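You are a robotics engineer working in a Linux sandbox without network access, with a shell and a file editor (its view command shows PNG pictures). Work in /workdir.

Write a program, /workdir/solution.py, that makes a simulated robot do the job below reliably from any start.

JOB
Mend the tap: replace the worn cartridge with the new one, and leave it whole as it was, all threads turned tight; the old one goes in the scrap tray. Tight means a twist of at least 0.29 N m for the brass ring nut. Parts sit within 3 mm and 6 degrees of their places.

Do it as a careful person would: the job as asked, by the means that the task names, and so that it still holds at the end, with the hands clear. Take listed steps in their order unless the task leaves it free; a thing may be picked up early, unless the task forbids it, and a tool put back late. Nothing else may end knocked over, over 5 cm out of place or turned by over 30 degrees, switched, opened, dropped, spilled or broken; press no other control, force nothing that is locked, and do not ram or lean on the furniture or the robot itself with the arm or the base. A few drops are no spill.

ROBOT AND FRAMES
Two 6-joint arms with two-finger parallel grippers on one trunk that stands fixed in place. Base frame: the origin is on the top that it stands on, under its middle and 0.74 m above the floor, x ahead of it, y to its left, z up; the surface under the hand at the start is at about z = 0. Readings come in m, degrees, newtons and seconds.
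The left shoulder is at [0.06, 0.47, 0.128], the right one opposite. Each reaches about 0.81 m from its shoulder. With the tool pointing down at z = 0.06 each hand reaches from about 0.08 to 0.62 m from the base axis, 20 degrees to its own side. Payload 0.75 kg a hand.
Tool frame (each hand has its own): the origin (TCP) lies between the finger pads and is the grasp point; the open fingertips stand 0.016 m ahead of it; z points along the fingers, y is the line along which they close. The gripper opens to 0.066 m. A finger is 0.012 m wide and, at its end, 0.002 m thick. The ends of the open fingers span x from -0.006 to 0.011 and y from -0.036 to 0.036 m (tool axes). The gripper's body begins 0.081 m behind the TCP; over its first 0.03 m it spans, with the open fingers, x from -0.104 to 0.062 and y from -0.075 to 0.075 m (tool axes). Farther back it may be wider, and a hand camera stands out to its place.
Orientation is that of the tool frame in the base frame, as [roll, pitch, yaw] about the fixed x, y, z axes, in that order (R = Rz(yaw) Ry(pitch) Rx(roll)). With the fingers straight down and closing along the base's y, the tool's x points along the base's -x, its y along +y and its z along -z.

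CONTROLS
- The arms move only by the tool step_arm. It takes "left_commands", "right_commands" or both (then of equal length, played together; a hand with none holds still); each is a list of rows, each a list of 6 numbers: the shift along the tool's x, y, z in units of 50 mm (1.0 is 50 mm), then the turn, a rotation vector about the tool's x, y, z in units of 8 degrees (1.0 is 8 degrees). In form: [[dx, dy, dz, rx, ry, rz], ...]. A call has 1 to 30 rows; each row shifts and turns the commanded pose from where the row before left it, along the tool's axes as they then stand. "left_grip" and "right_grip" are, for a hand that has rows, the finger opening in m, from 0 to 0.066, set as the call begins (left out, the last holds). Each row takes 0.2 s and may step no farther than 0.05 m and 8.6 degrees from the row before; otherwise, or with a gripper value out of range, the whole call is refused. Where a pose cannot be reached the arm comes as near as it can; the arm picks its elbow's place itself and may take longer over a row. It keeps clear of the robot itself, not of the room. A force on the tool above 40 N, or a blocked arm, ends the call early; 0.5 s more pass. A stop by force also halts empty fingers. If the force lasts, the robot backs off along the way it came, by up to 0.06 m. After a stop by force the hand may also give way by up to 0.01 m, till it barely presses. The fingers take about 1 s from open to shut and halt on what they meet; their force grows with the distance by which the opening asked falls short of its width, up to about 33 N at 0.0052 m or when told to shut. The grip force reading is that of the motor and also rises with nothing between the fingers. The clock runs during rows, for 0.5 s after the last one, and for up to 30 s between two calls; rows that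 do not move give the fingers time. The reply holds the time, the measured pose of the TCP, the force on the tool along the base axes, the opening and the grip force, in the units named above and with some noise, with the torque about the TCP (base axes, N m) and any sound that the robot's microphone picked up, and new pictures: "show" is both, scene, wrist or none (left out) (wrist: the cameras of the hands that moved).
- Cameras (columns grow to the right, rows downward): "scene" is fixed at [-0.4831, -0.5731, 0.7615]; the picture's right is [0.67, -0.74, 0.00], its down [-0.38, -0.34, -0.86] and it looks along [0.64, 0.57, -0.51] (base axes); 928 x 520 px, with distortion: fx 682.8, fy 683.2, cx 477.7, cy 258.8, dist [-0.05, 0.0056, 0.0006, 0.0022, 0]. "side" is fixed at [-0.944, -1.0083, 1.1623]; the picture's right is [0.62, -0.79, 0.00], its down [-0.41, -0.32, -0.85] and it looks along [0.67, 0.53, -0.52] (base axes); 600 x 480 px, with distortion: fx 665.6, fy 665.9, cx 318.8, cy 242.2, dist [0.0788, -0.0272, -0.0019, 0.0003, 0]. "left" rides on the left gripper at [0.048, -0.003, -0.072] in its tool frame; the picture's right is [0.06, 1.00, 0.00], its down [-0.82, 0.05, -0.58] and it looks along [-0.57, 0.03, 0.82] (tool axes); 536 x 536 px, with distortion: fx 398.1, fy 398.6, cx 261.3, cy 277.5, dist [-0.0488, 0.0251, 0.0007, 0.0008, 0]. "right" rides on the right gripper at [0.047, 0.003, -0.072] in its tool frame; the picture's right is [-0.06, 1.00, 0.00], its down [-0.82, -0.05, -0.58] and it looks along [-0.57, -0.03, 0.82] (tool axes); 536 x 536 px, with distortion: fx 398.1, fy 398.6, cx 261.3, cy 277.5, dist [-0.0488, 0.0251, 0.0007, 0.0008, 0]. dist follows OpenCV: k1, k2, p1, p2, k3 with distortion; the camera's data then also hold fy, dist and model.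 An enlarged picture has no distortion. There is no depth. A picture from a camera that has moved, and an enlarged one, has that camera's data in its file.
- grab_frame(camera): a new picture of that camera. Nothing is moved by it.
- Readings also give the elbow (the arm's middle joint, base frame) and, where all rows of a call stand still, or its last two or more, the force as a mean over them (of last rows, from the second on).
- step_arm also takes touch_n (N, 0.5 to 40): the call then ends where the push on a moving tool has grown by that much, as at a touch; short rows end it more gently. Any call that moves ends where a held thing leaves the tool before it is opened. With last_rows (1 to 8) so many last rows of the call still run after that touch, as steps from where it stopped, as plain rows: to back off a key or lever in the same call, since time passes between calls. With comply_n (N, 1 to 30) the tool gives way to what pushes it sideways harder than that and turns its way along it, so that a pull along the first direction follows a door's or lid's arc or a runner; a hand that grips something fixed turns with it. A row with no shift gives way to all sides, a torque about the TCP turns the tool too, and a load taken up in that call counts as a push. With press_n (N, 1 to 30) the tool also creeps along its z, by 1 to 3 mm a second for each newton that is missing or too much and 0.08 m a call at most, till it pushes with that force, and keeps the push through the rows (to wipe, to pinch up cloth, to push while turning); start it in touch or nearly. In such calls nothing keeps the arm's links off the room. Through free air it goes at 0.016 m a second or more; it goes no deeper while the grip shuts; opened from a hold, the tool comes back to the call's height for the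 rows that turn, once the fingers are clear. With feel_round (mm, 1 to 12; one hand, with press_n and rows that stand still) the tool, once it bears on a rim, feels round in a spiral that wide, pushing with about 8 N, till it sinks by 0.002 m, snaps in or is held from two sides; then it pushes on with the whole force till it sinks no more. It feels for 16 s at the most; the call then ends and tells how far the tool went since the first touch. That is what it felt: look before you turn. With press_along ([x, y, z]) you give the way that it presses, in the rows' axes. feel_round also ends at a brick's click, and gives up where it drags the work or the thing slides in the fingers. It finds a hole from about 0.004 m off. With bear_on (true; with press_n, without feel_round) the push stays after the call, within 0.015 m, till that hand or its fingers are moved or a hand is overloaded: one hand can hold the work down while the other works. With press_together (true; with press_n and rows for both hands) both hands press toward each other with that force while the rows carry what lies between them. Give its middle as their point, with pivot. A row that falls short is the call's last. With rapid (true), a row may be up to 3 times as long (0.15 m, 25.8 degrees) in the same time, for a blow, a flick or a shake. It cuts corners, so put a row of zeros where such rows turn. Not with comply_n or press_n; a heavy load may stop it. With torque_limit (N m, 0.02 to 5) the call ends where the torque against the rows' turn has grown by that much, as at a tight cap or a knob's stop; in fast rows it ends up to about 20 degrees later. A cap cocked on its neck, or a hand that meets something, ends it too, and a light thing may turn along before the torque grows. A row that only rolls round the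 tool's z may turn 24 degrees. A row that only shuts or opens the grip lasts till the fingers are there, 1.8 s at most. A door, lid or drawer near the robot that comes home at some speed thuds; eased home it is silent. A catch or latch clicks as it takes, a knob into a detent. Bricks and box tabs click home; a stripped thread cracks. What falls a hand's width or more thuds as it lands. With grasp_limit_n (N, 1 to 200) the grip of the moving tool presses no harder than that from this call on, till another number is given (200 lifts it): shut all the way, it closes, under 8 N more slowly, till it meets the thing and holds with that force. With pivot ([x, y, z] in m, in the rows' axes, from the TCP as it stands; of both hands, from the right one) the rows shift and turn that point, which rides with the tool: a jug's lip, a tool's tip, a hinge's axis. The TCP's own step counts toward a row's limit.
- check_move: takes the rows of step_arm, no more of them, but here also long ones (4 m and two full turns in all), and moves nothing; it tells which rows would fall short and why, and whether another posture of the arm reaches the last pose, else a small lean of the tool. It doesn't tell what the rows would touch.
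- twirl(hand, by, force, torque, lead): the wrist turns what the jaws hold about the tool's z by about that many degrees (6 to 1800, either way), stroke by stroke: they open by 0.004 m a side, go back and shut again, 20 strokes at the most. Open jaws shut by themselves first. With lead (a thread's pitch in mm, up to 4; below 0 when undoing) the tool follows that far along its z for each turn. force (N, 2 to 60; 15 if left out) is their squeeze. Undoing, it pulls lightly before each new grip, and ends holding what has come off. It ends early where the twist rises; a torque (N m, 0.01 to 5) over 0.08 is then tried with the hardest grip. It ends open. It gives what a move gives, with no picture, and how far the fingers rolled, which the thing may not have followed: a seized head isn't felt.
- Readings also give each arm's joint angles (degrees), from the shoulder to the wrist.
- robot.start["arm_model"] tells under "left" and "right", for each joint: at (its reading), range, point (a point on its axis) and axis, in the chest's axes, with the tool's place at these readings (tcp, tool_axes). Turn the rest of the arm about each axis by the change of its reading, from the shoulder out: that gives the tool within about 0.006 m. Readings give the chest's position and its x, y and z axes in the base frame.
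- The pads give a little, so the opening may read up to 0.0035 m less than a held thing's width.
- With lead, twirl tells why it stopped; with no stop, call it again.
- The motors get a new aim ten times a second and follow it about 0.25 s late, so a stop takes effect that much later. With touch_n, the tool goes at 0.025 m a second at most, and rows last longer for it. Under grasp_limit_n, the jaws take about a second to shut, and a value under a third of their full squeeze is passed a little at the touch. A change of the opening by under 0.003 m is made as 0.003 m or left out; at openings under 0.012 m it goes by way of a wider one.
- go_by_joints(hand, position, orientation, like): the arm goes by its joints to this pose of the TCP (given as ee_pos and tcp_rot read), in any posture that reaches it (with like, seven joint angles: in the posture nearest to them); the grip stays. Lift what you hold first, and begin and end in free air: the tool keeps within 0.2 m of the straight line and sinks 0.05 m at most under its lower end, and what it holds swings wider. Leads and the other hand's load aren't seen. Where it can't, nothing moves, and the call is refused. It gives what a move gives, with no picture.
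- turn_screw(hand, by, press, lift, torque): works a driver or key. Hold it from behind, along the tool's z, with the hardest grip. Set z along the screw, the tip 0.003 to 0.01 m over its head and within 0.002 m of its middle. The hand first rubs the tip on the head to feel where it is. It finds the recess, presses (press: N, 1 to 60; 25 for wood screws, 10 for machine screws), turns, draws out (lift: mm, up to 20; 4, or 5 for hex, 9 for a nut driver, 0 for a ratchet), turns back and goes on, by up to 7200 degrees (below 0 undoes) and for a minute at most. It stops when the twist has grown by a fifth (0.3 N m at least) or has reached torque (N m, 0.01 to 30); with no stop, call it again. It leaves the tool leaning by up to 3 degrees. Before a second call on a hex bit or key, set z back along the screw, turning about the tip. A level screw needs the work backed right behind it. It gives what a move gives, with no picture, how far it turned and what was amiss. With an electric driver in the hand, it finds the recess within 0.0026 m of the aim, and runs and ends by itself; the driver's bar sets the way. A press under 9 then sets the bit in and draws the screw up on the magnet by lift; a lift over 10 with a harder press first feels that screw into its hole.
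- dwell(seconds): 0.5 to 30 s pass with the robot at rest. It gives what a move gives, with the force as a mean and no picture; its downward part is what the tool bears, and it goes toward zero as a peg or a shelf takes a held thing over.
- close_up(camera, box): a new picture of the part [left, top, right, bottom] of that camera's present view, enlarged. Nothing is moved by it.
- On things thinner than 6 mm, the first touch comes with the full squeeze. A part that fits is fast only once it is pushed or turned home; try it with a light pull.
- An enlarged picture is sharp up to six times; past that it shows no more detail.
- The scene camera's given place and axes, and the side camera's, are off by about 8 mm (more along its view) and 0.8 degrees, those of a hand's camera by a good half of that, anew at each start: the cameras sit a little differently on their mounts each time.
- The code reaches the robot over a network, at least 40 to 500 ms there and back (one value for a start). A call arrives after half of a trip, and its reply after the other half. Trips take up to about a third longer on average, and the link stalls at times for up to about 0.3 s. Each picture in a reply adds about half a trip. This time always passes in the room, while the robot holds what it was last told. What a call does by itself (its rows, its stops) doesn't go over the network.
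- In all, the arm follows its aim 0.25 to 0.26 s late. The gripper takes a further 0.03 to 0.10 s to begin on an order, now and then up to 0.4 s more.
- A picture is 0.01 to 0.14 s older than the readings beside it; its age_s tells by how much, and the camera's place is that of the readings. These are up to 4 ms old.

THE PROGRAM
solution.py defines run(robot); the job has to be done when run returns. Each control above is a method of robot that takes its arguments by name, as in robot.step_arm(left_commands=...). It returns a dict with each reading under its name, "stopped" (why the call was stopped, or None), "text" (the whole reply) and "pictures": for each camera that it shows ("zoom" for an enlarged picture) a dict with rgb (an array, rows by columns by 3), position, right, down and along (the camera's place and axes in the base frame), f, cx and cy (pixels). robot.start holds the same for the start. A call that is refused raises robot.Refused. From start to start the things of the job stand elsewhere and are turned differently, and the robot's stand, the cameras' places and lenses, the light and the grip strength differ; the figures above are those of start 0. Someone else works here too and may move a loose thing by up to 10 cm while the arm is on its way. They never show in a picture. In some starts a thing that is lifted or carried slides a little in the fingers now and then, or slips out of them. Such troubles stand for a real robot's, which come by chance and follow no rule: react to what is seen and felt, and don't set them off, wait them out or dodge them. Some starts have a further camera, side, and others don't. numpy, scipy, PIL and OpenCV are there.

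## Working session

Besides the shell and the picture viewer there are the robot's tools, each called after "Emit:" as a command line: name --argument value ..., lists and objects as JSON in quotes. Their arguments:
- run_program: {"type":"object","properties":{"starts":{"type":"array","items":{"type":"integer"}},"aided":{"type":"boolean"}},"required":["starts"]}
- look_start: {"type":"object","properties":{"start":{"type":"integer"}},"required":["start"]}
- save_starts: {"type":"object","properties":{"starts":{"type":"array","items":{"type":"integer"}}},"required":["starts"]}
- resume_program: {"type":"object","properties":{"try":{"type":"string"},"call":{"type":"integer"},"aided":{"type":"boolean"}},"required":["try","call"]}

Start 0 reads:
time: 0.0
left_ee_pos: [0.3498, 0.3493, 0.2907]
left_tcp_rot: [179.9, -0.8, -180.0]
left_ft_force: [0.0, -0.4, 0.9]
left_torque: [0.0, 0.01, 0.05]
left_width: 0.066
left_gripper_force: 0.1
left_joint angles: [22.5, -7.1, 0.0, 86.1, 0.2, 101.8, 22.5]
left_elbow: [0.08, 0.4621, 0.433]
right_ee_pos: [0.3007, -0.4699, 0.3248]
right_tcp_rot: [-179.9, -0.7, -179.9]
right_ft_force: [0.5, -0.5, -0.2]
right_torque: [0.01, 0.03, -0.02]
right_width: 0.066
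right_gripper_force: 0.1
right_joint angles: [0.1, -19.1, 0.0, 90.9, -0.1, 108.9, -0.1]
right_elbow: [0.018, -0.4699, 0.431]
chest position: [0.0, 0.0001, 0.128]
chest axes: [[1.0, 0.0, 0.0], [0.0, 1.0, 0.0], [0.0, 0.0, 1.0]]
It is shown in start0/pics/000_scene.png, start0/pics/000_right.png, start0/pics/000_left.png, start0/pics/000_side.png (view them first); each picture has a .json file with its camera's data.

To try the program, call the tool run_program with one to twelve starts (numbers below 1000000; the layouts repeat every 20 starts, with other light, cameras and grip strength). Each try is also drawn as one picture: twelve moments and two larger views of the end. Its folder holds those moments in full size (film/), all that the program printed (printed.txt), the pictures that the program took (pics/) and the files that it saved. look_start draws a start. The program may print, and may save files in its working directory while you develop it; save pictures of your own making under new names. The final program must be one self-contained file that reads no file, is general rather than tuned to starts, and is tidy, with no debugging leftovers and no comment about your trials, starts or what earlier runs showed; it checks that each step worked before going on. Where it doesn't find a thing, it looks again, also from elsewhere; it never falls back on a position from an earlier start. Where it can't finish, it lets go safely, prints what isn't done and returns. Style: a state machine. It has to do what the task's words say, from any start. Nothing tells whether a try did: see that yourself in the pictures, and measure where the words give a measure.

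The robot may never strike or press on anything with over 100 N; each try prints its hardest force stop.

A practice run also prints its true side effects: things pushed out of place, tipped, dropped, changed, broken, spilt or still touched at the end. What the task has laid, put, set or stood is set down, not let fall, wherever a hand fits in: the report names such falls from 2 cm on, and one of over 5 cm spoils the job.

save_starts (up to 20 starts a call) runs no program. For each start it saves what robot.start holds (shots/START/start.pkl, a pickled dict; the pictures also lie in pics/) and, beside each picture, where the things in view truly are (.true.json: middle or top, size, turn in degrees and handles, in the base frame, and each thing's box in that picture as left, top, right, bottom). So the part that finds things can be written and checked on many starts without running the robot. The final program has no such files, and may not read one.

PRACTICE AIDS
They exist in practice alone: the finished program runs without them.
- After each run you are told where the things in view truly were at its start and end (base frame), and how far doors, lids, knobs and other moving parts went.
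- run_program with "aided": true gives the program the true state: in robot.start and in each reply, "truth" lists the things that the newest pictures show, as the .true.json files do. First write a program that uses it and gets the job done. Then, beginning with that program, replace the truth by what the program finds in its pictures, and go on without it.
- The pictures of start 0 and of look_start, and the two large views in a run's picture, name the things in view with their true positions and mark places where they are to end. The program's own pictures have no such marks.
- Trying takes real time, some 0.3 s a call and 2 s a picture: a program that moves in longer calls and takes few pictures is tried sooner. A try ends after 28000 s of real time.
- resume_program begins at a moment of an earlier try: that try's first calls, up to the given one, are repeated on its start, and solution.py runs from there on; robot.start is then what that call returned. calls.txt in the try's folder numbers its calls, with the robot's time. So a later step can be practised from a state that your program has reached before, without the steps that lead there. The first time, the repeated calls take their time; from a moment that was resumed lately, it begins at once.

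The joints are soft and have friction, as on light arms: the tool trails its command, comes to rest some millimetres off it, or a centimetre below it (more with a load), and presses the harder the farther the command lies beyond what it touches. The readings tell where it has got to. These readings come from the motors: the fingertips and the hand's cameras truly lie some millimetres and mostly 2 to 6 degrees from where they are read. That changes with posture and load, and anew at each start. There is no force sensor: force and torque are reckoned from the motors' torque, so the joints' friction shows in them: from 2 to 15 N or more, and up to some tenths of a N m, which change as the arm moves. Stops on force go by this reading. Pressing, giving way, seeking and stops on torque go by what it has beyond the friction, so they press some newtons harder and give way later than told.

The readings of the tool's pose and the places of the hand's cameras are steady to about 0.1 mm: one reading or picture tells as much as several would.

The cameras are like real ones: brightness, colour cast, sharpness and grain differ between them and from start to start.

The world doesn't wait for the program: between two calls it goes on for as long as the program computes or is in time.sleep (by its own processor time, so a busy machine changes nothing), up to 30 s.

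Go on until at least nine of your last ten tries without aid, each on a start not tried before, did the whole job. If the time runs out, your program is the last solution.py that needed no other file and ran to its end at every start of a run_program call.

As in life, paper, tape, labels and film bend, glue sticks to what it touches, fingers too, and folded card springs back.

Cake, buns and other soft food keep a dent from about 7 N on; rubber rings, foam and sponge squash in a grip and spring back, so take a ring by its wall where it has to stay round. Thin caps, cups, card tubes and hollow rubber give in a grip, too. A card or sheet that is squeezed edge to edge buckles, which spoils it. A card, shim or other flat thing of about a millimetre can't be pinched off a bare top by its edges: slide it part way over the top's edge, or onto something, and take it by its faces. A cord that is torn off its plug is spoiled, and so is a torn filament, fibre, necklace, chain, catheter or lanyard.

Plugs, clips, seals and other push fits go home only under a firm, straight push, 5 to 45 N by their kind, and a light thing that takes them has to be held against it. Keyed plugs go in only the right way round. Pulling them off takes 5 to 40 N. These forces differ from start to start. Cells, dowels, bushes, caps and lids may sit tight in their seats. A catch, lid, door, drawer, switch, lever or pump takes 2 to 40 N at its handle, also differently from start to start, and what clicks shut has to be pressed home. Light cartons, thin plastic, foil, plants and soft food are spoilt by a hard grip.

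```bash
cd /workdir; ls -laR . | head -60; cat start0/pics/*.json; nproc; python3 -V
```

```text
.:
total 16
drwxr-xr-x  4 agent agent 4096 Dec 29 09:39 .
drwxr-xr-x 22 root  root  4096 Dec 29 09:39 ..
drwxr-xr-x  2 agent agent 4096 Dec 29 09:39 pics
drwxr-xr-x  3 agent agent 4096 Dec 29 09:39 start0

./pics:
total 8
drwxr-xr-x 2 agent agent 4096 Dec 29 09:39 .
drwxr-xr-x 4 agent agent 4096 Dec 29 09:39 ..

./start0:
total 12
drwxr-xr-x 3 agent agent 4096 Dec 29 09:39 .
drwxr-xr-x 4 agent agent 4096 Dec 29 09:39 ..
drwxr-xr-x 2 agent agent 4096 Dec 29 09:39 pics

./start0/pics:
total 1664
drwxr-xr-x 2 agent agent   4096 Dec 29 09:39 .
drwxr-xr-x 3 agent agent   4096 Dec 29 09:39 ..
-rw-r--r-- 1 agent agent    275 Jan  1  1970 000_left.json
-rw-r--r-- 1 agent agent 362296 Jan  1  1970 000_left.png
-rw-r--r-- 1 agent agent    279 Jan  1  1970 000_right.json
-rw-r--r-- 1 agent agent 258184 Jan  1  1970 000_right.png
-rw-r--r-- 1 agent agent    276 Jan  1  1970 000_scene.json
-rw-r--r-- 1 agent agent 675462 Jan  1  1970 000_scene.png
-rw-r--r-- 1 agent agent    277 Jan  1  1970 000_side.json
-rw-r--r-- 1 agent agent 373018 Jan  1  1970 000_side.png
{"position": [0.3034, 0.3474, 0.3627], "right": [-0.0584, 0.9983, 0.0037], "down": [0.8242, 0.0461, 0.5645], "along": [0.5634, 0.036, -0.8254], "f": 398.1, "cx": 261.3, "cy": 277.5, "fy": 398.6, "dist": [-0.0488, 0.0251, 0.0007, 0.0008, 0], "model": "radial", "age_s": 0.104}{"position": [0.2553, -0.4673, 0.3967], "right": [0.0587, 0.9983, -0.0018], "down": [0.8231, -0.0474, 0.5659], "along": [0.5648, -0.0347, -0.8245], "f": 398.1, "cx": 261.3, "cy": 277.5, "fy": 398.6, "dist": [-0.0488, 0.0251, 0.0007, 0.0008, 0], "model": "radial", "age_s": 0.127}{"position": [-0.4831, -0.5731, 0.7615], "right": [0.6683, -0.7439, 0.0], "down": [-0.3794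, -0.3409, -0.8601], "along": [0.6398, 0.5748, -0.5101], "f": 682.8, "cx": 477.7, "cy": 258.8, "fy": 683.2, "dist": [-0.05, 0.0056, 0.0006, 0.0022, 0], "model": "radial", "age_s": 0.104}{"position": [-0.944, -1.0083, 1.1623], "right": [0.619, -0.7854, 0.0], "down": [-0.4083, -0.3218, -0.8542], "along": [0.6709, 0.5288, -0.5199], "f": 665.6, "cx": 318.8, "cy": 242.2, "fy": 665.9, "dist": [0.0788, -0.0272, -0.0019, 0.0003, 0], "model": "radial", "age_s": 0.119}2
Python 3.13.15
```

View /workdir/start0/pics/000_scene.png

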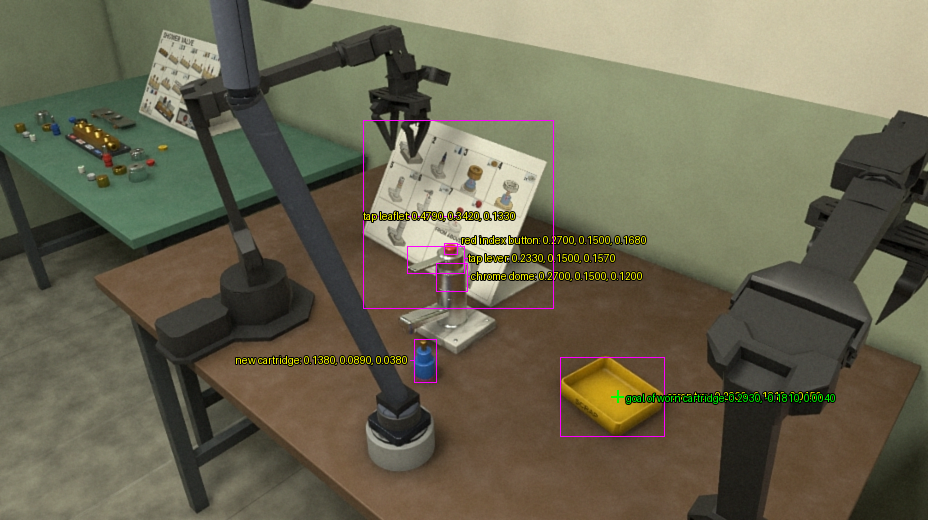

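View /workdir/start0/pics/000_right.png

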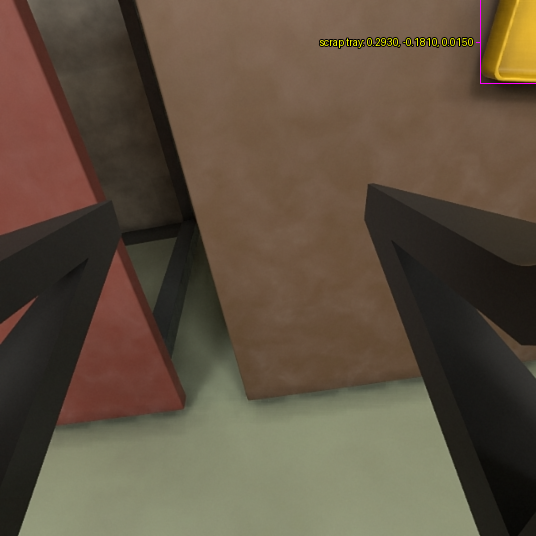

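View /workdir/start0/pics/000_left.png

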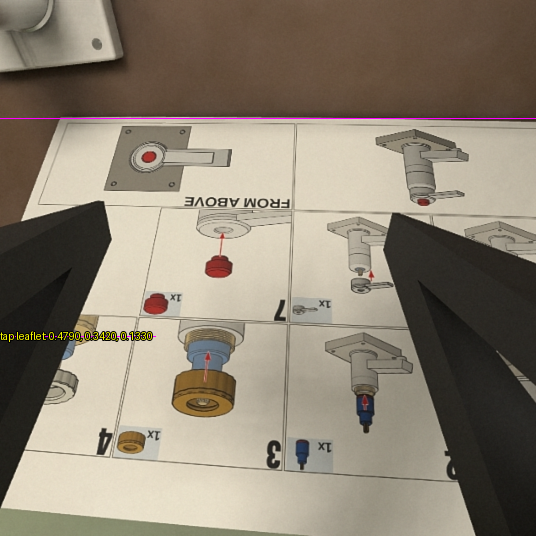

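View /workdir/start0/pics/000_side.png

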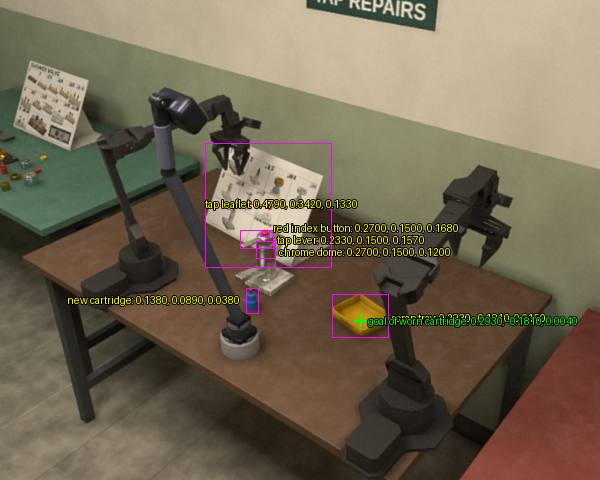

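Emit:
save_starts --starts '[0,1,2,3,4,5,6,7,8,9,10,11,12,13,14,15,16,17,18,19]'

```text
shots/0: start.pkl, pics/000_scene.true.json, pics/000_right.true.json, pics/000_left.true.json, pics/000_side.true.json
shots/1: start.pkl, pics/000_scene.true.json, pics/000_right.true.json, pics/000_left.true.json, pics/000_side.true.json
shots/2: start.pkl, pics/000_scene.true.json, pics/000_right.true.json, pics/000_left.true.json, pics/000_side.true.json
shots/3: start.pkl, pics/000_scene.true.json, pics/000_right.true.json, pics/000_left.true.json, pics/000_side.true.json
shots/4: start.pkl, pics/000_scene.true.json, pics/000_right.true.json, pics/000_left.true.json, pics/000_side.true.json
shots/5: start.pkl, pics/000_scene.true.json, pics/000_right.true.json, pics/000_left.true.json, pics/000_side.true.json
shots/6: start.pkl, pics/000_scene.true.json, pics/000_right.true.json, pics/000_left.true.json, pics/000_side.true.json
shots/7: start.pkl, pics/000_scene.true.json, pics/000_right.true.json, pics/000_left.true.json, pics/000_side.true.json
shots/8: start.pkl, pics/000_scene.true.json, pics/000_right.true.json, pics/000_left.true.json, pics/000_side.true.json
shots/9: start.pkl, pics/000_scene.true.json, pics/000_right.true.json, pics/000_left.true.json, pics/000_side.true.json
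shots/10: start.pkl, pics/000_scene.true.json, pics/000_right.true.json, pics/000_left.true.json, pics/000_side.true.json
shots/11: start.pkl, pics/000_scene.true.json, pics/000_right.true.json, pics/000_left.true.json, pics/000_side.true.json
shots/12: start.pkl, pics/000_scene.true.json, pics/000_right.true.json, pics/000_left.true.json, pics/000_side.true.json
shots/13: start.pkl, pics/000_scene.true.json, pics/000_right.true.json, pics/000_left.true.json, pics/000_side.true.json
shots/14: start.pkl, pics/000_scene.true.json, pics/000_right.true.json, pics/000_left.true.json, pics/000_side.true.json
shots/15: start.pkl, pics/000_scene.true.json, pics/000_right.true.json, pics/000_left.true.json, pics/000_side.true.json
shots/16: start.pkl, pics/000_scene.true.json, pics/000_right.true.json, pics/000_left.true.json, pics/000_side.true.json
shots/17: start.pkl, pics/000_scene.true.json, pics/000_right.true.json, pics/000_left.true.json, pics/000_side.true.json
shots/18: start.pkl, pics/000_scene.true.json, pics/000_right.true.json, pics/000_left.true.json, pics/000_side.true.json
shots/19: start.pkl, pics/000_scene.true.json, pics/000_right.true.json, pics/000_left.true.json, pics/000_side.true.json
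```

```bash
cd /workdir; ls -R shots/0; cat shots/0/pics/000_scene.true.json; echo; python3 -c "
import pickle
s=pickle.load(open('shots/0/start.pkl','rb'))
for k,v in s.items():
    if k=='pictures':
        for c,p in v.items(): print(c,{a:(b if a!='rgb' else b.shape) for a,b in p.items()})
    else: print(k,':',v)
"; pip list 2>/dev/null; free -g
```

```text
shots/0:
pics
start.pkl

shots/0/pics:
000_left.json
000_left.png
000_left.true.json
000_right.json
000_right.png
000_right.true.json
000_scene.json
000_scene.png
000_scene.true.json
000_side.json
000_side.png
000_side.true.json
{"time_s": 0.0, "things": [{"name": "new cartridge", "centre": [0.138, 0.089, 0.038], "size": [0.035, 0.035, 0.075], "yaw": 42.0, "tilt": 0, "foot_top_z": [0.0, 0.075], "box": [414, 339, 436, 382]}, {"name": "chrome dome", "centre": [0.27, 0.15, 0.12], "size": [0.055, 0.055, 0.039], "yaw": -90.0, "tilt": 0, "foot_top_z": [0.1, 0.139], "box": [436, 263, 467, 291]}, {"name": "tap lever", "centre": [0.233, 0.15, 0.157], "size": [0.048, 0.121, 0.034], "yaw": -90.0, "tilt": 0, "foot_top_z": [0.14, 0.174], "box": [407, 246, 464, 273]}, {"name": "red index button", "centre": [0.27, 0.15, 0.168], "size": [0.022, 0.022, 0.016], "yaw": -90.0, "tilt": 0, "foot_top_z": [0.16, 0.176], "box": [444, 243, 457, 254]}, {"name": "scrap tray", "top": [0.293, -0.181, 0.004], "size": [0.124, 0.104], "yaw": -101.0}, {"name": "tap leaflet", "centre": [0.479, 0.342, 0.133], "size": [0.42, 0.193, 0.265], "yaw": -95.0, "tilt": 0, "foot_top_z": [0.0, 0.265], "box": [363, 120, 553, 308]}, {"name": "scrap tray", "centre": [0.293, -0.181, 0.015], "size": [0.13, 0.11, 0.03], "yaw": -101.0, "tilt": 0, "foot_top_z": [0.0, 0.03], "box": [560, 357, 664, 436]}]}
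stopped : None
text : time: 0.0
left_ee_pos: [0.3498, 0.3493, 0.2907]
left_tcp_rot: [179.9, -0.8, -180.0]
left_ft_force: [0.0, -0.4, 0.9]
left_torque: [0.0, 0.01, 0.05]
left_width: 0.066
left_gripper_force: 0.1
left_joint angles: [22.5, -7.1, 0.0, 86.1, 0.2, 101.8, 22.5]
left_elbow: [0.08, 0.4621, 0.433]
right_ee_pos: [0.3007, -0.4699, 0.3248]
right_tcp_rot: [-179.9, -0.7, -179.9]
right_ft_force: [0.5, -0.5, -0.2]
right_torque: [0.01, 0.03, -0.02]
right_width: 0.066
right_gripper_force: 0.1
right_joint angles: [0.1, -19.1, 0.0, 90.9, -0.1, 108.9, -0.1]
right_elbow: [0.018, -0.4699, 0.431]
chest position: [0.0, 0.0001, 0.128]
chest axes: [[1.0, 0.0, 0.0], [0.0, 1.0, 0.0], [0.0, 0.0, 1.0]]
time : 0.0
left_ee_pos : [0.3498, 0.3493, 0.2907]
left_tcp_rot : [179.9, -0.8, -180.0]
left_ft_force : [0.0, -0.4, 0.9]
left_torque : [0.0, 0.01, 0.05]
left_width : 0.066
left_gripper_force : 0.1
left_joint angles : [22.5, -7.1, 0.0, 86.1, 0.2, 101.8, 22.5]
left_elbow : [0.08, 0.4621, 0.433]
right_ee_pos : [0.3007, -0.4699, 0.3248]
right_tcp_rot : [-179.9, -0.7, -179.9]
right_ft_force : [0.5, -0.5, -0.2]
right_torque : [0.01, 0.03, -0.02]
right_width : 0.066
right_gripper_force : 0.1
right_joint angles : [0.1, -19.1, 0.0, 90.9, -0.1, 108.9, -0.1]
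right_elbow : [0.018, -0.4699, 0.431]
chest position : [0.0, 0.0001, 0.128]
chest axes : [[1.0, 0.0, 0.0], [0.0, 1.0, 0.0], [0.0, 0.0, 1.0]]
scene {'position': array([-0.4831, -0.5731,  0.7615]), 'right': array([ 0.6683, -0.7439,  0.    ]), 'down': array([-0.3794, -0.3409, -0.8601]), 'along': array([ 0.6398,  0.5748, -0.5101]), 'f': 682.8, 'cx': 477.7, 'cy': 258.8, 'fy': 683.2, 'dist': array([-0.05  ,  0.0056,  0.0006,  0.0022,  0.    ]), 'model': 'radial', 'age_s': 0.104, 'rgb': (520, 928, 3)}
right {'position': array([ 0.2553, -0.4673,  0.3967]), 'right': array([ 0.0587,  0.9983, -0.0018]), 'down': array([ 0.8231, -0.0474,  0.5659]), 'along': array([ 0.5648, -0.0347, -0.8245]), 'f': 398.1, 'cx': 261.3, 'cy': 277.5, 'fy': 398.6, 'dist': array([-0.0488,  0.0251,  0.0007,  0.0008,  0.    ]), 'model': 'radial', 'age_s': 0.127, 'rgb': (536, 536, 3)}
left {'position': array([0.3034, 0.3474, 0.3627]), 'right': array([-0.0584,  0.9983,  0.0037]), 'down': array([0.8242, 0.0461, 0.5645]), 'along': array([ 0.5634,  0.036 , -0.8254]), 'f': 398.1, 'cx': 261.3, 'cy': 277.5, 'fy': 398.6, 'dist': array([-0.0488,  0.0251,  0.0007,  0.0008,  0.    ]), 'model': 'radial', 'age_s': 0.104, 'rgb': (536, 536, 3)}
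side {'position': array([-0.944 , -1.0083,  1.1623]), 'right': array([ 0.619 , -0.7854,  0.    ]), 'down': array([-0.4083, -0.3218, -0.8542]), 'along': array([ 0.6709,  0.5288, -0.5199]), 'f': 665.6, 'cx': 318.8, 'cy': 242.2, 'fy': 665.9, 'dist': array([ 0.0788, -0.0272, -0.0019,  0.0003,  0.    ]), 'model': 'radial', 'age_s': 0.119, 'rgb': (480, 600, 3)}
arm_model : {'left': {'at': [22.51, -7.1, 0.01, 86.09, 0.19, 101.83, 22.46], 'range': [[-175.0, 175.0], [-104.0, 70.0], [0.0, 0.0], [2.0, 178.0], [-175.0, 175.0], [-105.0, 126.0], [-175.0, 175.0]], 'point': [[0.06, 0.47, -0.048], [0.06, 0.47, 0.0], [0.06, 0.47, 0.0], [0.0803, 0.4616, 0.3051], [0.2617, 0.3864, 0.3433], [0.3524, 0.3488, 0.3624], [0.3509, 0.3491, 0.2577]], 'axis': [[0.0, 0.0, -1.0], [0.3828, 0.9238, 0.0], [0.0, 0.0, 0.0], [0.3828, 0.9238, 0.0], [-0.9068, 0.3758, -0.191], [0.3834, 0.9236, -0.0033], [0.0144, -0.0024, 0.9999]], 'slides': [False, False, False, False, False, False, False], 'tcp': [0.3496, 0.3493, 0.1627], 'tool_axes': [[-0.9999, 0.0007, 0.0136], [0.0008, 1.0, 0.0024], [-0.0136, 0.0024, -0.9999]]}, 'right': {'at': [0.06, -19.08, 0.0, 90.91, -0.11, 108.89, -0.12], 'range': [[-175.0, 175.0], [-104.0, 70.0], [0.0, 0.0], [2.0, 178.0], [-175.0, 175.0], [-105.0, 126.0], [-175.0, 175.0]], 'point': [[0.06, -0.47, -0.048], [0.06, -0.47, 0.0], [0.06, -0.47, 0.0], [0.0182, -0.47, 0.303], [0.2083, -0.4699, 0.3654], [0.3033, -0.4698, 0.3966], [0.302, -0.47, 0.2918]], 'axis': [[0.0, 0.0, 1.0], [-0.001, 1.0, 0.0], [0.0, 0.0, 0.0], [-0.001, 1.0, 0.0], [0.9502, 0.0009, 0.3118], [-0.0003, 1.0, -0.0019], [-0.0126, -0.0019, -0.9999]], 'slides': [False, False, False, False, False, False, False], 'tcp': [0.3008, -0.4701, 0.1968], 'tool_axes': [[-0.9999, -0.0017, 0.0118], [-0.0017, 1.0, -0.0019], [-0.0118, -0.0019, -0.9999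]]}}
               total        used        free      shared  buff/cache   available
Mem:               3           0           3           0           0           3
Swap:              0           0           0
```

```bash
cd /workdir; python3 -c "
import pickle,json,glob
import numpy as np, cv2
for i in range(20):
    s=pickle.load(open(f'shots/{i}/start.pkl','rb'))
    d={}
    for f in glob.glob(f'shots/{i}/pics/*.true.json'):
        for t in json.load(open(f))['things']:
            if 'centre' in t: d[t['name']]=t
    print(i, [k for k in s if isinstance(s[k],dict) and 'rgb' in s[k]], s['scene']['position'], s['left_ee_pos'], s['right_ee_pos'], s['arm_model']['left']['point'][0], s['chest position'])
    for k,t in sorted(d.items()): print('    ',k,t['centre'],t['size'],t['yaw'],t['foot_top_z'])
ims=[cv2.imread(f'shots/{i}/pics/000_scene.png') for i in range(20)]
print([i.shape for i in ims])
for k in range(0,20,4):
    a=[cv2.resize(i,(928,520)) for i in ims[k:k+4]]
    cv2.imwrite(f'/tmp/m{k}.png',np.vstack([np.hstack(a[:2]),np.hstack(a[2:])]))
"; python3 -c "import cv2,scipy,numpy;print(cv2.__version__,scipy.__version__,numpy.__version__)"; python3 -c "import torch"; python3 -c "import matplotlib"; python3 -c "import mujoco"; which gcc
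```

```text
4.12.0 1.16.1 2.3.5Traceback (most recent call last):
  File "<string>", line 10, in <module>
    print(i, [k for k in s if isinstance(s[k],dict) and 'rgb' in s[k]], s['scene']['position'], s['left_ee_pos'], s['right_ee_pos'], s['arm_model']['left']['point'][0], s['chest position'])
                                                                        ~^^^^^^^^^
KeyError: 'scene'
Traceback (most recent call last):
  File "<string>", line 1, in <module>
    import torch
ModuleNotFoundError: No module named 'torch'
Traceback (most recent call last):
  File "<string>", line 1, in <module>
    import matplotlib
ModuleNotFoundError: No module named 'matplotlib'
which: no gcc in (/usr/local/sbin:/usr/local/bin:/usr/sbin:/usr/bin:/sbin:/bin)
```

```bash
cd /workdir; python3 -c "
import pickle,json,glob
import numpy as np, cv2
for i in range(20):
    s=pickle.load(open(f'shots/{i}/start.pkl','rb'))
    d={}
    for f in glob.glob(f'shots/{i}/pics/*.true.json'):
        for t in json.load(open(f))['things']:
            if 'centre' in t: d[t['name']]=t
    print(i, list(s['pictures']), s['pictures']['scene']['position'], s['left_ee_pos'], s['right_ee_pos'], s['arm_model']['left']['point'][0], s['chest position'])
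    for k,t in sorted(d.items()): print('    ',k,t['centre'],t['size'],t['yaw'],t['foot_top_z'])
ims=[cv2.imread(f'shots/{i}/pics/000_scene.png') for i in range(20)]
print([i.shape for i in ims])
for k in range(0,20,4):
    a=[cv2.resize(i,(928,520)) for i in ims[k:k+4]]
    cv2.imwrite(f'/tmp/m{k}.png',np.vstack([np.hstack(a[:2]),np.hstack(a[2:])]))
"
```

```text
0 ['scene', 'right', 'left', 'side'] [-0.4831 -0.5731  0.7615] [0.3498, 0.3493, 0.2907] [0.3007, -0.4699, 0.3248] [0.06, 0.47, -0.048] [0.0, 0.0001, 0.128]
     chrome dome [0.27, 0.15, 0.12] [0.055, 0.055, 0.039] -90.0 [0.1, 0.139]
     new cartridge [0.138, 0.089, 0.038] [0.035, 0.035, 0.075] 42.0 [0.0, 0.075]
     red index button [0.27, 0.15, 0.168] [0.022, 0.022, 0.016] -90.0 [0.16, 0.176]
     scrap tray [0.293, -0.181, 0.015] [0.13, 0.11, 0.03] -101.0 [0.0, 0.03]
     tap leaflet [0.479, 0.342, 0.133] [0.42, 0.193, 0.265] -95.0 [0.0, 0.265]
     tap lever [0.233, 0.15, 0.157] [0.048, 0.121, 0.034] -90.0 [0.14, 0.174]
1 ['scene', 'right', 'left', 'side'] [-0.4306 -0.6155  0.745 ] [0.3144, 0.1596, 0.2898] [0.3006, -0.4697, 0.3255] [0.06, 0.47, -0.048] [0.0002, -0.0002, 0.1279]
     chrome dome [0.32, 0.1, 0.12] [0.055, 0.055, 0.039] -90.0 [0.1, 0.139]
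     new cartridge [0.26, -0.007, 0.038] [0.035, 0.035, 0.075] -89.0 [0.0, 0.075]
     red index button [0.32, 0.1, 0.168] [0.022, 0.022, 0.016] -90.0 [0.16, 0.176]
     scrap tray [0.173, -0.117, 0.015] [0.13, 0.11, 0.03] -77.0 [0.0, 0.03]
     tap leaflet [0.563, 0.433, 0.133] [0.42, 0.193, 0.265] -105.0 [0.0, 0.265]
     tap lever [0.283, 0.1, 0.157] [0.048, 0.121, 0.034] -90.0 [0.14, 0.174]
2 ['scene', 'right', 'left', 'side'] [-0.6868 -0.5302  0.8359] [0.2696, 0.1029, 0.2897] [0.2683, -0.1058, 0.2899] [0.06, 0.47, -0.048] [0.0, -0.0, 0.128]
     chrome dome [0.27, 0.05, 0.12] [0.055, 0.055, 0.039] -90.0 [0.1, 0.139]
     new cartridge [0.397, -0.054, 0.038] [0.035, 0.035, 0.075] -160.0 [0.0, 0.075]
     red index button [0.27, 0.05, 0.168] [0.022, 0.022, 0.016] -90.0 [0.16, 0.176]
     scrap tray [0.163, -0.151, 0.015] [0.13, 0.11, 0.03] -65.0 [0.0, 0.03]
     tap leaflet [0.449, 0.35, 0.133] [0.42, 0.193, 0.265] -98.0 [0.0, 0.265]
     tap lever [0.233, 0.05, 0.157] [0.048, 0.121, 0.034] -90.0 [0.14, 0.174]
3 ['scene', 'right', 'left', 'side'] [-0.2729 -0.5187  0.6669] [0.2736, 0.092, 0.29] [0.2622, -0.1205, 0.2897] [0.06, 0.47, -0.048] [-0.0, 0.0, 0.1279]
     chrome dome [0.27, 0.05, 0.12] [0.055, 0.055, 0.039] -90.0 [0.1, 0.139]
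     new cartridge [0.271, -0.081, 0.038] [0.035, 0.035, 0.075] 117.0 [0.0, 0.075]
     red index button [0.27, 0.05, 0.168] [0.022, 0.022, 0.016] -90.0 [0.16, 0.176]
     scrap tray [0.141, -0.13, 0.015] [0.13, 0.11, 0.03] -79.0 [0.0, 0.03]
     tap leaflet [0.502, 0.395, 0.133] [0.42, 0.193, 0.265] -89.0 [0.0, 0.265]
     tap lever [0.233, 0.05, 0.157] [0.048, 0.121, 0.034] -90.0 [0.14, 0.174]
4 ['scene', 'right', 'left', 'side'] [-0.2049 -0.4289  0.7193] [0.2894, 0.2031, 0.2906] [0.2812, -0.066, 0.2891] [0.06, 0.47, -0.048] [-0.0001, -0.0002, 0.1281]
     chrome dome [0.32, 0.1, 0.12] [0.055, 0.055, 0.039] -90.0 [0.1, 0.139]
     new cartridge [0.425, -0.004, 0.038] [0.035, 0.035, 0.075] 91.0 [0.0, 0.075]
     red index button [0.32, 0.1, 0.168] [0.022, 0.022, 0.016] -90.0 [0.16, 0.176]
     scrap tray [0.211, -0.121, 0.015] [0.13, 0.11, 0.03] -111.0 [0.0, 0.03]
     tap leaflet [0.494, 0.382, 0.133] [0.42, 0.193, 0.265] -81.0 [0.0, 0.265]
     tap lever [0.283, 0.1, 0.157] [0.048, 0.121, 0.034] -90.0 [0.14, 0.174]
5 ['scene', 'right', 'left', 'side'] [-0.0847  0.7233  1.0398] [0.2966, 0.2952, 0.3449] [0.3009, -0.47, 0.3253] [0.06, 0.47, -0.048] [-0.0001, -0.0, 0.128]
     chrome dome [0.27, 0.15, 0.12] [0.055, 0.055, 0.039] -90.0 [0.1, 0.139]
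     new cartridge [0.134, 0.126, 0.038] [0.035, 0.035, 0.075] -129.0 [0.0, 0.075]
     red index button [0.27, 0.15, 0.168] [0.022, 0.022, 0.016] -90.0 [0.16, 0.176]
     tap leaflet [0.467, 0.474, 0.133] [0.42, 0.193, 0.265] -96.0 [0.0, 0.265]
     tap lever [0.233, 0.15, 0.157] [0.048, 0.121, 0.034] -90.0 [0.14, 0.174]
6 ['scene', 'right', 'left', 'side'] [-0.7124  0.7133  0.8599] [0.3099, 0.2807, 0.3246] [0.3005, -0.4701, 0.3252] [0.06, 0.47, -0.048] [0.0, -0.0, 0.1278]
     chrome dome [0.27, 0.15, 0.12] [0.055, 0.055, 0.039] -90.0 [0.1, 0.139]
     new cartridge [0.239, -0.045, 0.038] [0.035, 0.035, 0.075] -59.0 [0.0, 0.075]
     red index button [0.27, 0.15, 0.168] [0.022, 0.022, 0.016] -90.0 [0.16, 0.176]
     scrap tray [0.198, -0.177, 0.015] [0.13, 0.11, 0.03] -121.0 [0.0, 0.03]
     tap leaflet [0.479, 0.378, 0.133] [0.42, 0.193, 0.265] -70.0 [0.0, 0.265]
     tap lever [0.233, 0.15, 0.157] [0.048, 0.121, 0.034] -90.0 [0.14, 0.174]
7 ['scene', 'right', 'left', 'side'] [-0.065   0.6785  0.8879] [0.3256, 0.2624, 0.2908] [0.2816, -0.0629, 0.2893] [0.06, 0.47, -0.048] [-0.0001, -0.0001, 0.1283]
     chrome dome [0.27, 0.15, 0.12] [0.055, 0.055, 0.039] -90.0 [0.1, 0.139]
     new cartridge [0.264, -0.049, 0.038] [0.035, 0.035, 0.075] 7.0 [0.0, 0.075]
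     red index button [0.27, 0.15, 0.168] [0.022, 0.022, 0.016] -90.0 [0.16, 0.176]
     scrap tray [0.118, -0.162, 0.015] [0.13, 0.11, 0.03] -105.0 [0.0, 0.03]
     tap leaflet [0.55, 0.36, 0.133] [0.42, 0.193, 0.265] -74.0 [0.0, 0.265]
     tap lever [0.233, 0.15, 0.157] [0.048, 0.121, 0.034] -90.0 [0.14, 0.174]
8 ['scene', 'right', 'left', 'side'] [-0.1502  0.5096  0.8778] [0.2742, 0.0905, 0.2894] [0.2753, -0.0858, 0.2893] [0.06, 0.47, -0.048] [0.0001, -0.0001, 0.128]
     chrome dome [0.22, 0.0, 0.12] [0.055, 0.055, 0.039] -90.0 [0.1, 0.139]
     new cartridge [0.263, 0.129, 0.038] [0.035, 0.035, 0.075] 179.0 [0.0, 0.075]
     red index button [0.22, 0.0, 0.168] [0.022, 0.022, 0.016] -90.0 [0.16, 0.176]
     scrap tray [0.344, -0.109, 0.015] [0.13, 0.11, 0.03] -138.0 [0.0, 0.03]
     tap leaflet [0.512, 0.257, 0.133] [0.42, 0.193, 0.265] -73.0 [0.0, 0.265]
     tap lever [0.183, 0.0, 0.157] [0.048, 0.121, 0.034] -90.0 [0.14, 0.174]
9 ['scene', 'right', 'left', 'side'] [-0.3314 -0.6151  0.8799] [0.3458, 0.3245, 0.2908] [0.3006, -0.4701, 0.325] [0.06, 0.47, -0.048] [0.0, -0.0, 0.128]
     chrome dome [0.27, 0.15, 0.12] [0.055, 0.055, 0.039] -90.0 [0.1, 0.139]
     new cartridge [0.291, 0.032, 0.038] [0.035, 0.035, 0.075] -125.0 [0.0, 0.075]
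     red index button [0.27, 0.15, 0.168] [0.022, 0.022, 0.016] -90.0 [0.16, 0.176]
     tap leaflet [0.453, 0.411, 0.133] [0.42, 0.193, 0.265] -89.0 [0.0, 0.265]
     tap lever [0.233, 0.15, 0.157] [0.048, 0.121, 0.034] -90.0 [0.14, 0.174]
10 ['scene', 'right', 'left', 'side'] [-0.217   0.8068  0.7263] [0.3571, 0.4238, 0.2907] [0.3007, -0.4694, 0.3252] [0.06, 0.47, -0.048] [-0.0, 0.0, 0.1281]
     chrome dome [0.07, 0.15, 0.12] [0.055, 0.055, 0.039] -90.0 [0.1, 0.139]
     new cartridge [0.101, -0.023, 0.038] [0.035, 0.035, 0.075] 1.0 [0.0, 0.075]
     red index button [0.07, 0.15, 0.168] [0.022, 0.022, 0.016] -90.0 [0.16, 0.176]
     tap leaflet [0.29, 0.335, 0.133] [0.42, 0.193, 0.265] -101.0 [0.0, 0.265]
     tap lever [0.033, 0.15, 0.157] [0.048, 0.121, 0.034] -90.0 [0.14, 0.174]
11 ['scene', 'right', 'left', 'side'] [-0.124   0.6612  1.0223] [0.3489, 0.336, 0.291] [0.3009, -0.4694, 0.3254] [0.06, 0.47, -0.048] [-0.0, 0.0001, 0.1279]
     chrome dome [0.27, 0.15, 0.12] [0.055, 0.055, 0.039] -90.0 [0.1, 0.139]
     new cartridge [0.224, -0.025, 0.038] [0.035, 0.035, 0.075] -37.0 [0.0, 0.075]
     red index button [0.27, 0.15, 0.168] [0.022, 0.022, 0.016] -90.0 [0.16, 0.176]
     tap leaflet [0.482, 0.494, 0.133] [0.42, 0.193, 0.265] -78.0 [0.0, 0.265]
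     tap lever [0.233, 0.15, 0.157] [0.048, 0.121, 0.034] -90.0 [0.14, 0.174]
12 ['scene', 'right', 'left', 'side'] [-0.1279 -0.7306  0.8495] [0.2805, 0.2156, 0.3135] [0.3006, -0.4699, 0.3249] [0.06, 0.47, -0.048] [-0.0001, -0.0, 0.128]
     chrome dome [0.27, 0.15, 0.12] [0.055, 0.055, 0.039] -90.0 [0.1, 0.139]
     new cartridge [0.398, 0.043, 0.038] [0.035, 0.035, 0.075] -171.0 [0.0, 0.075]
     red index button [0.27, 0.15, 0.168] [0.022, 0.022, 0.016] -90.0 [0.16, 0.176]
     tap leaflet [0.534, 0.315, 0.133] [0.42, 0.193, 0.265] -85.0 [0.0, 0.265]
     tap lever [0.233, 0.15, 0.157] [0.048, 0.121, 0.034] -90.0 [0.14, 0.174]
13 ['scene', 'right', 'left', 'side'] [-0.2678 -0.5532  0.6321] [0.3164, 0.1581, 0.2901] [0.263, -0.1195, 0.2903] [0.06, 0.47, -0.048] [-0.0001, 0.0, 0.128]
     chrome dome [0.27, 0.05, 0.12] [0.055, 0.055, 0.039] -90.0 [0.1, 0.139]
     new cartridge [0.3, -0.07, 0.038] [0.035, 0.035, 0.075] -101.0 [0.0, 0.075]
     red index button [0.27, 0.05, 0.168] [0.022, 0.022, 0.016] -90.0 [0.16, 0.176]
     scrap tray [0.16, -0.138, 0.015] [0.13, 0.11, 0.03] -111.0 [0.0, 0.03]
     tap leaflet [0.542, 0.185, 0.133] [0.42, 0.193, 0.265] -94.0 [0.0, 0.265]
     tap lever [0.233, 0.05, 0.157] [0.048, 0.121, 0.034] -90.0 [0.14, 0.174]
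14 ['scene', 'right', 'left', 'side'] [-0.2714 -0.2877  0.9704] [0.2813, 0.2147, 0.2904] [0.2767, -0.0825, 0.2892] [0.06, 0.47, -0.048] [0.0001, -0.0, 0.1281]
     chrome dome [0.22, 0.1, 0.12] [0.055, 0.055, 0.039] -90.0 [0.1, 0.139]
     new cartridge [0.201, -0.043, 0.038] [0.035, 0.035, 0.075] -43.0 [0.0, 0.075]
     red index button [0.22, 0.1, 0.168] [0.022, 0.022, 0.016] -90.0 [0.16, 0.176]
     scrap tray [0.061, -0.153, 0.015] [0.13, 0.11, 0.03] -60.0 [0.0, 0.03]
     tap leaflet [0.429, 0.383, 0.133] [0.42, 0.193, 0.265] -89.0 [0.0, 0.265]
     tap lever [0.183, 0.1, 0.157] [0.048, 0.121, 0.034] -90.0 [0.14, 0.174]
15 ['scene', 'right', 'left', 'side'] [0.5516 1.0882 0.9397] [0.2959, 0.1928, 0.2904] [0.2846, -0.0489, 0.2896] [0.06, 0.47, -0.048] [0.0001, -0.0, 0.1279]
     chrome dome [0.32, 0.1, 0.12] [0.055, 0.055, 0.039] -90.0 [0.1, 0.139]
     new cartridge [0.453, 0.035, 0.038] [0.035, 0.035, 0.075] 141.0 [0.0, 0.075]
     red index button [0.32, 0.1, 0.168] [0.022, 0.022, 0.016] -90.0 [0.16, 0.176]
     scrap tray [0.307, -0.134, 0.015] [0.13, 0.11, 0.03] -70.0 [0.0, 0.03]
     tap leaflet [0.454, 0.387, 0.133] [0.42, 0.193, 0.265] -74.0 [0.0, 0.265]
     tap lever [0.283, 0.1, 0.157] [0.048, 0.121, 0.034] -90.0 [0.14, 0.174]
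16 ['scene', 'right', 'left', 'side'] [-0.199  -0.731   0.8397] [0.4002, 0.4197, 0.2908] [0.3967, -0.4693, 0.2863] [0.06, 0.47, -0.048] [0.0, 0.0002, 0.1281]
     chrome dome [0.07, 0.15, 0.12] [0.055, 0.055, 0.039] -90.0 [0.1, 0.139]
     new cartridge [0.088, 0.007, 0.038] [0.035, 0.035, 0.075] 142.0 [0.0, 0.075]
     red index button [0.07, 0.15, 0.168] [0.022, 0.022, 0.016] -90.0 [0.16, 0.176]
     tap leaflet [0.311, 0.277, 0.133] [0.42, 0.193, 0.265] -80.0 [0.0, 0.265]
     tap lever [0.033, 0.15, 0.157] [0.048, 0.121, 0.034] -90.0 [0.14, 0.174]
17 ['scene', 'right', 'left', 'side'] [-0.3257 -0.7236  0.9025] [0.2936, 0.1977, 0.2902] [0.2846, -0.0531, 0.289] [0.06, 0.47, -0.048] [0.0001, 0.0001, 0.1281]
     chrome dome [0.32, 0.1, 0.12] [0.055, 0.055, 0.039] -90.0 [0.1, 0.139]
     new cartridge [0.21, 0.066, 0.038] [0.035, 0.035, 0.075] 82.0 [0.0, 0.075]
     red index button [0.32, 0.1, 0.168] [0.022, 0.022, 0.016] -90.0 [0.16, 0.176]
     scrap tray [0.183, -0.075, 0.015] [0.13, 0.11, 0.03] -118.0 [0.0, 0.03]
     tap leaflet [0.546, 0.356, 0.133] [0.42, 0.193, 0.265] -89.0 [0.0, 0.265]
     tap lever [0.283, 0.1, 0.157] [0.048, 0.121, 0.034] -90.0 [0.14, 0.174]
18 ['scene', 'right', 'left', 'side'] [-0.4711 -0.4558  0.7001] [0.2687, 0.1064, 0.2898] [0.2654, -0.114, 0.2901] [0.06, 0.47, -0.048] [0.0002, 0.0, 0.128]
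     chrome dome [0.22, 0.05, 0.12] [0.055, 0.055, 0.039] -90.0 [0.1, 0.139]
     new cartridge [0.133, -0.033, 0.038] [0.035, 0.035, 0.075] 149.0 [0.0, 0.075]
     red index button [0.22, 0.05, 0.168] [0.022, 0.022, 0.016] -90.0 [0.16, 0.176]
     scrap tray [0.183, -0.265, 0.015] [0.13, 0.11, 0.03] -82.0 [0.0, 0.03]
     tap leaflet [0.526, 0.266, 0.133] [0.42, 0.193, 0.265] -102.0 [0.0, 0.265]
     tap lever [0.183, 0.05, 0.157] [0.048, 0.121, 0.034] -90.0 [0.14, 0.174]
19 ['scene', 'right', 'left', 'side'] [-0.1407 -0.8077  0.9994] [0.2928, 0.1988, 0.313] [0.2834, -0.0569, 0.2894] [0.06, 0.47, -0.048] [-0.0002, 0.0, 0.128]
     chrome dome [0.32, 0.1, 0.12] [0.055, 0.055, 0.039] -90.0 [0.1, 0.139]
     new cartridge [0.235, 0.031, 0.038] [0.035, 0.035, 0.075] 77.0 [0.0, 0.075]
     red index button [0.32, 0.1, 0.168] [0.022, 0.022, 0.016] -90.0 [0.16, 0.176]
     scrap tray [0.376, -0.16, 0.015] [0.13, 0.11, 0.03] -68.0 [0.0, 0.03]
     tap leaflet [0.472, 0.461, 0.133] [0.42, 0.193, 0.265] -73.0 [0.0, 0.265]
     tap lever [0.283, 0.1, 0.157] [0.048, 0.121, 0.034] -90.0 [0.14, 0.174]
[(520, 928, 3), (520, 928, 3), (520, 928, 3), (520, 928, 3), (520, 928, 3), (520, 928, 3), (520, 928, 3), (520, 928, 3), (520, 928, 3), (520, 928, 3), (520, 928, 3), (520, 928, 3), (520, 928, 3), (520, 928, 3), (520, 928, 3), (520, 928, 3), (520, 928, 3), (520, 928, 3), (520, 928, 3), (520, 928, 3)]
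```

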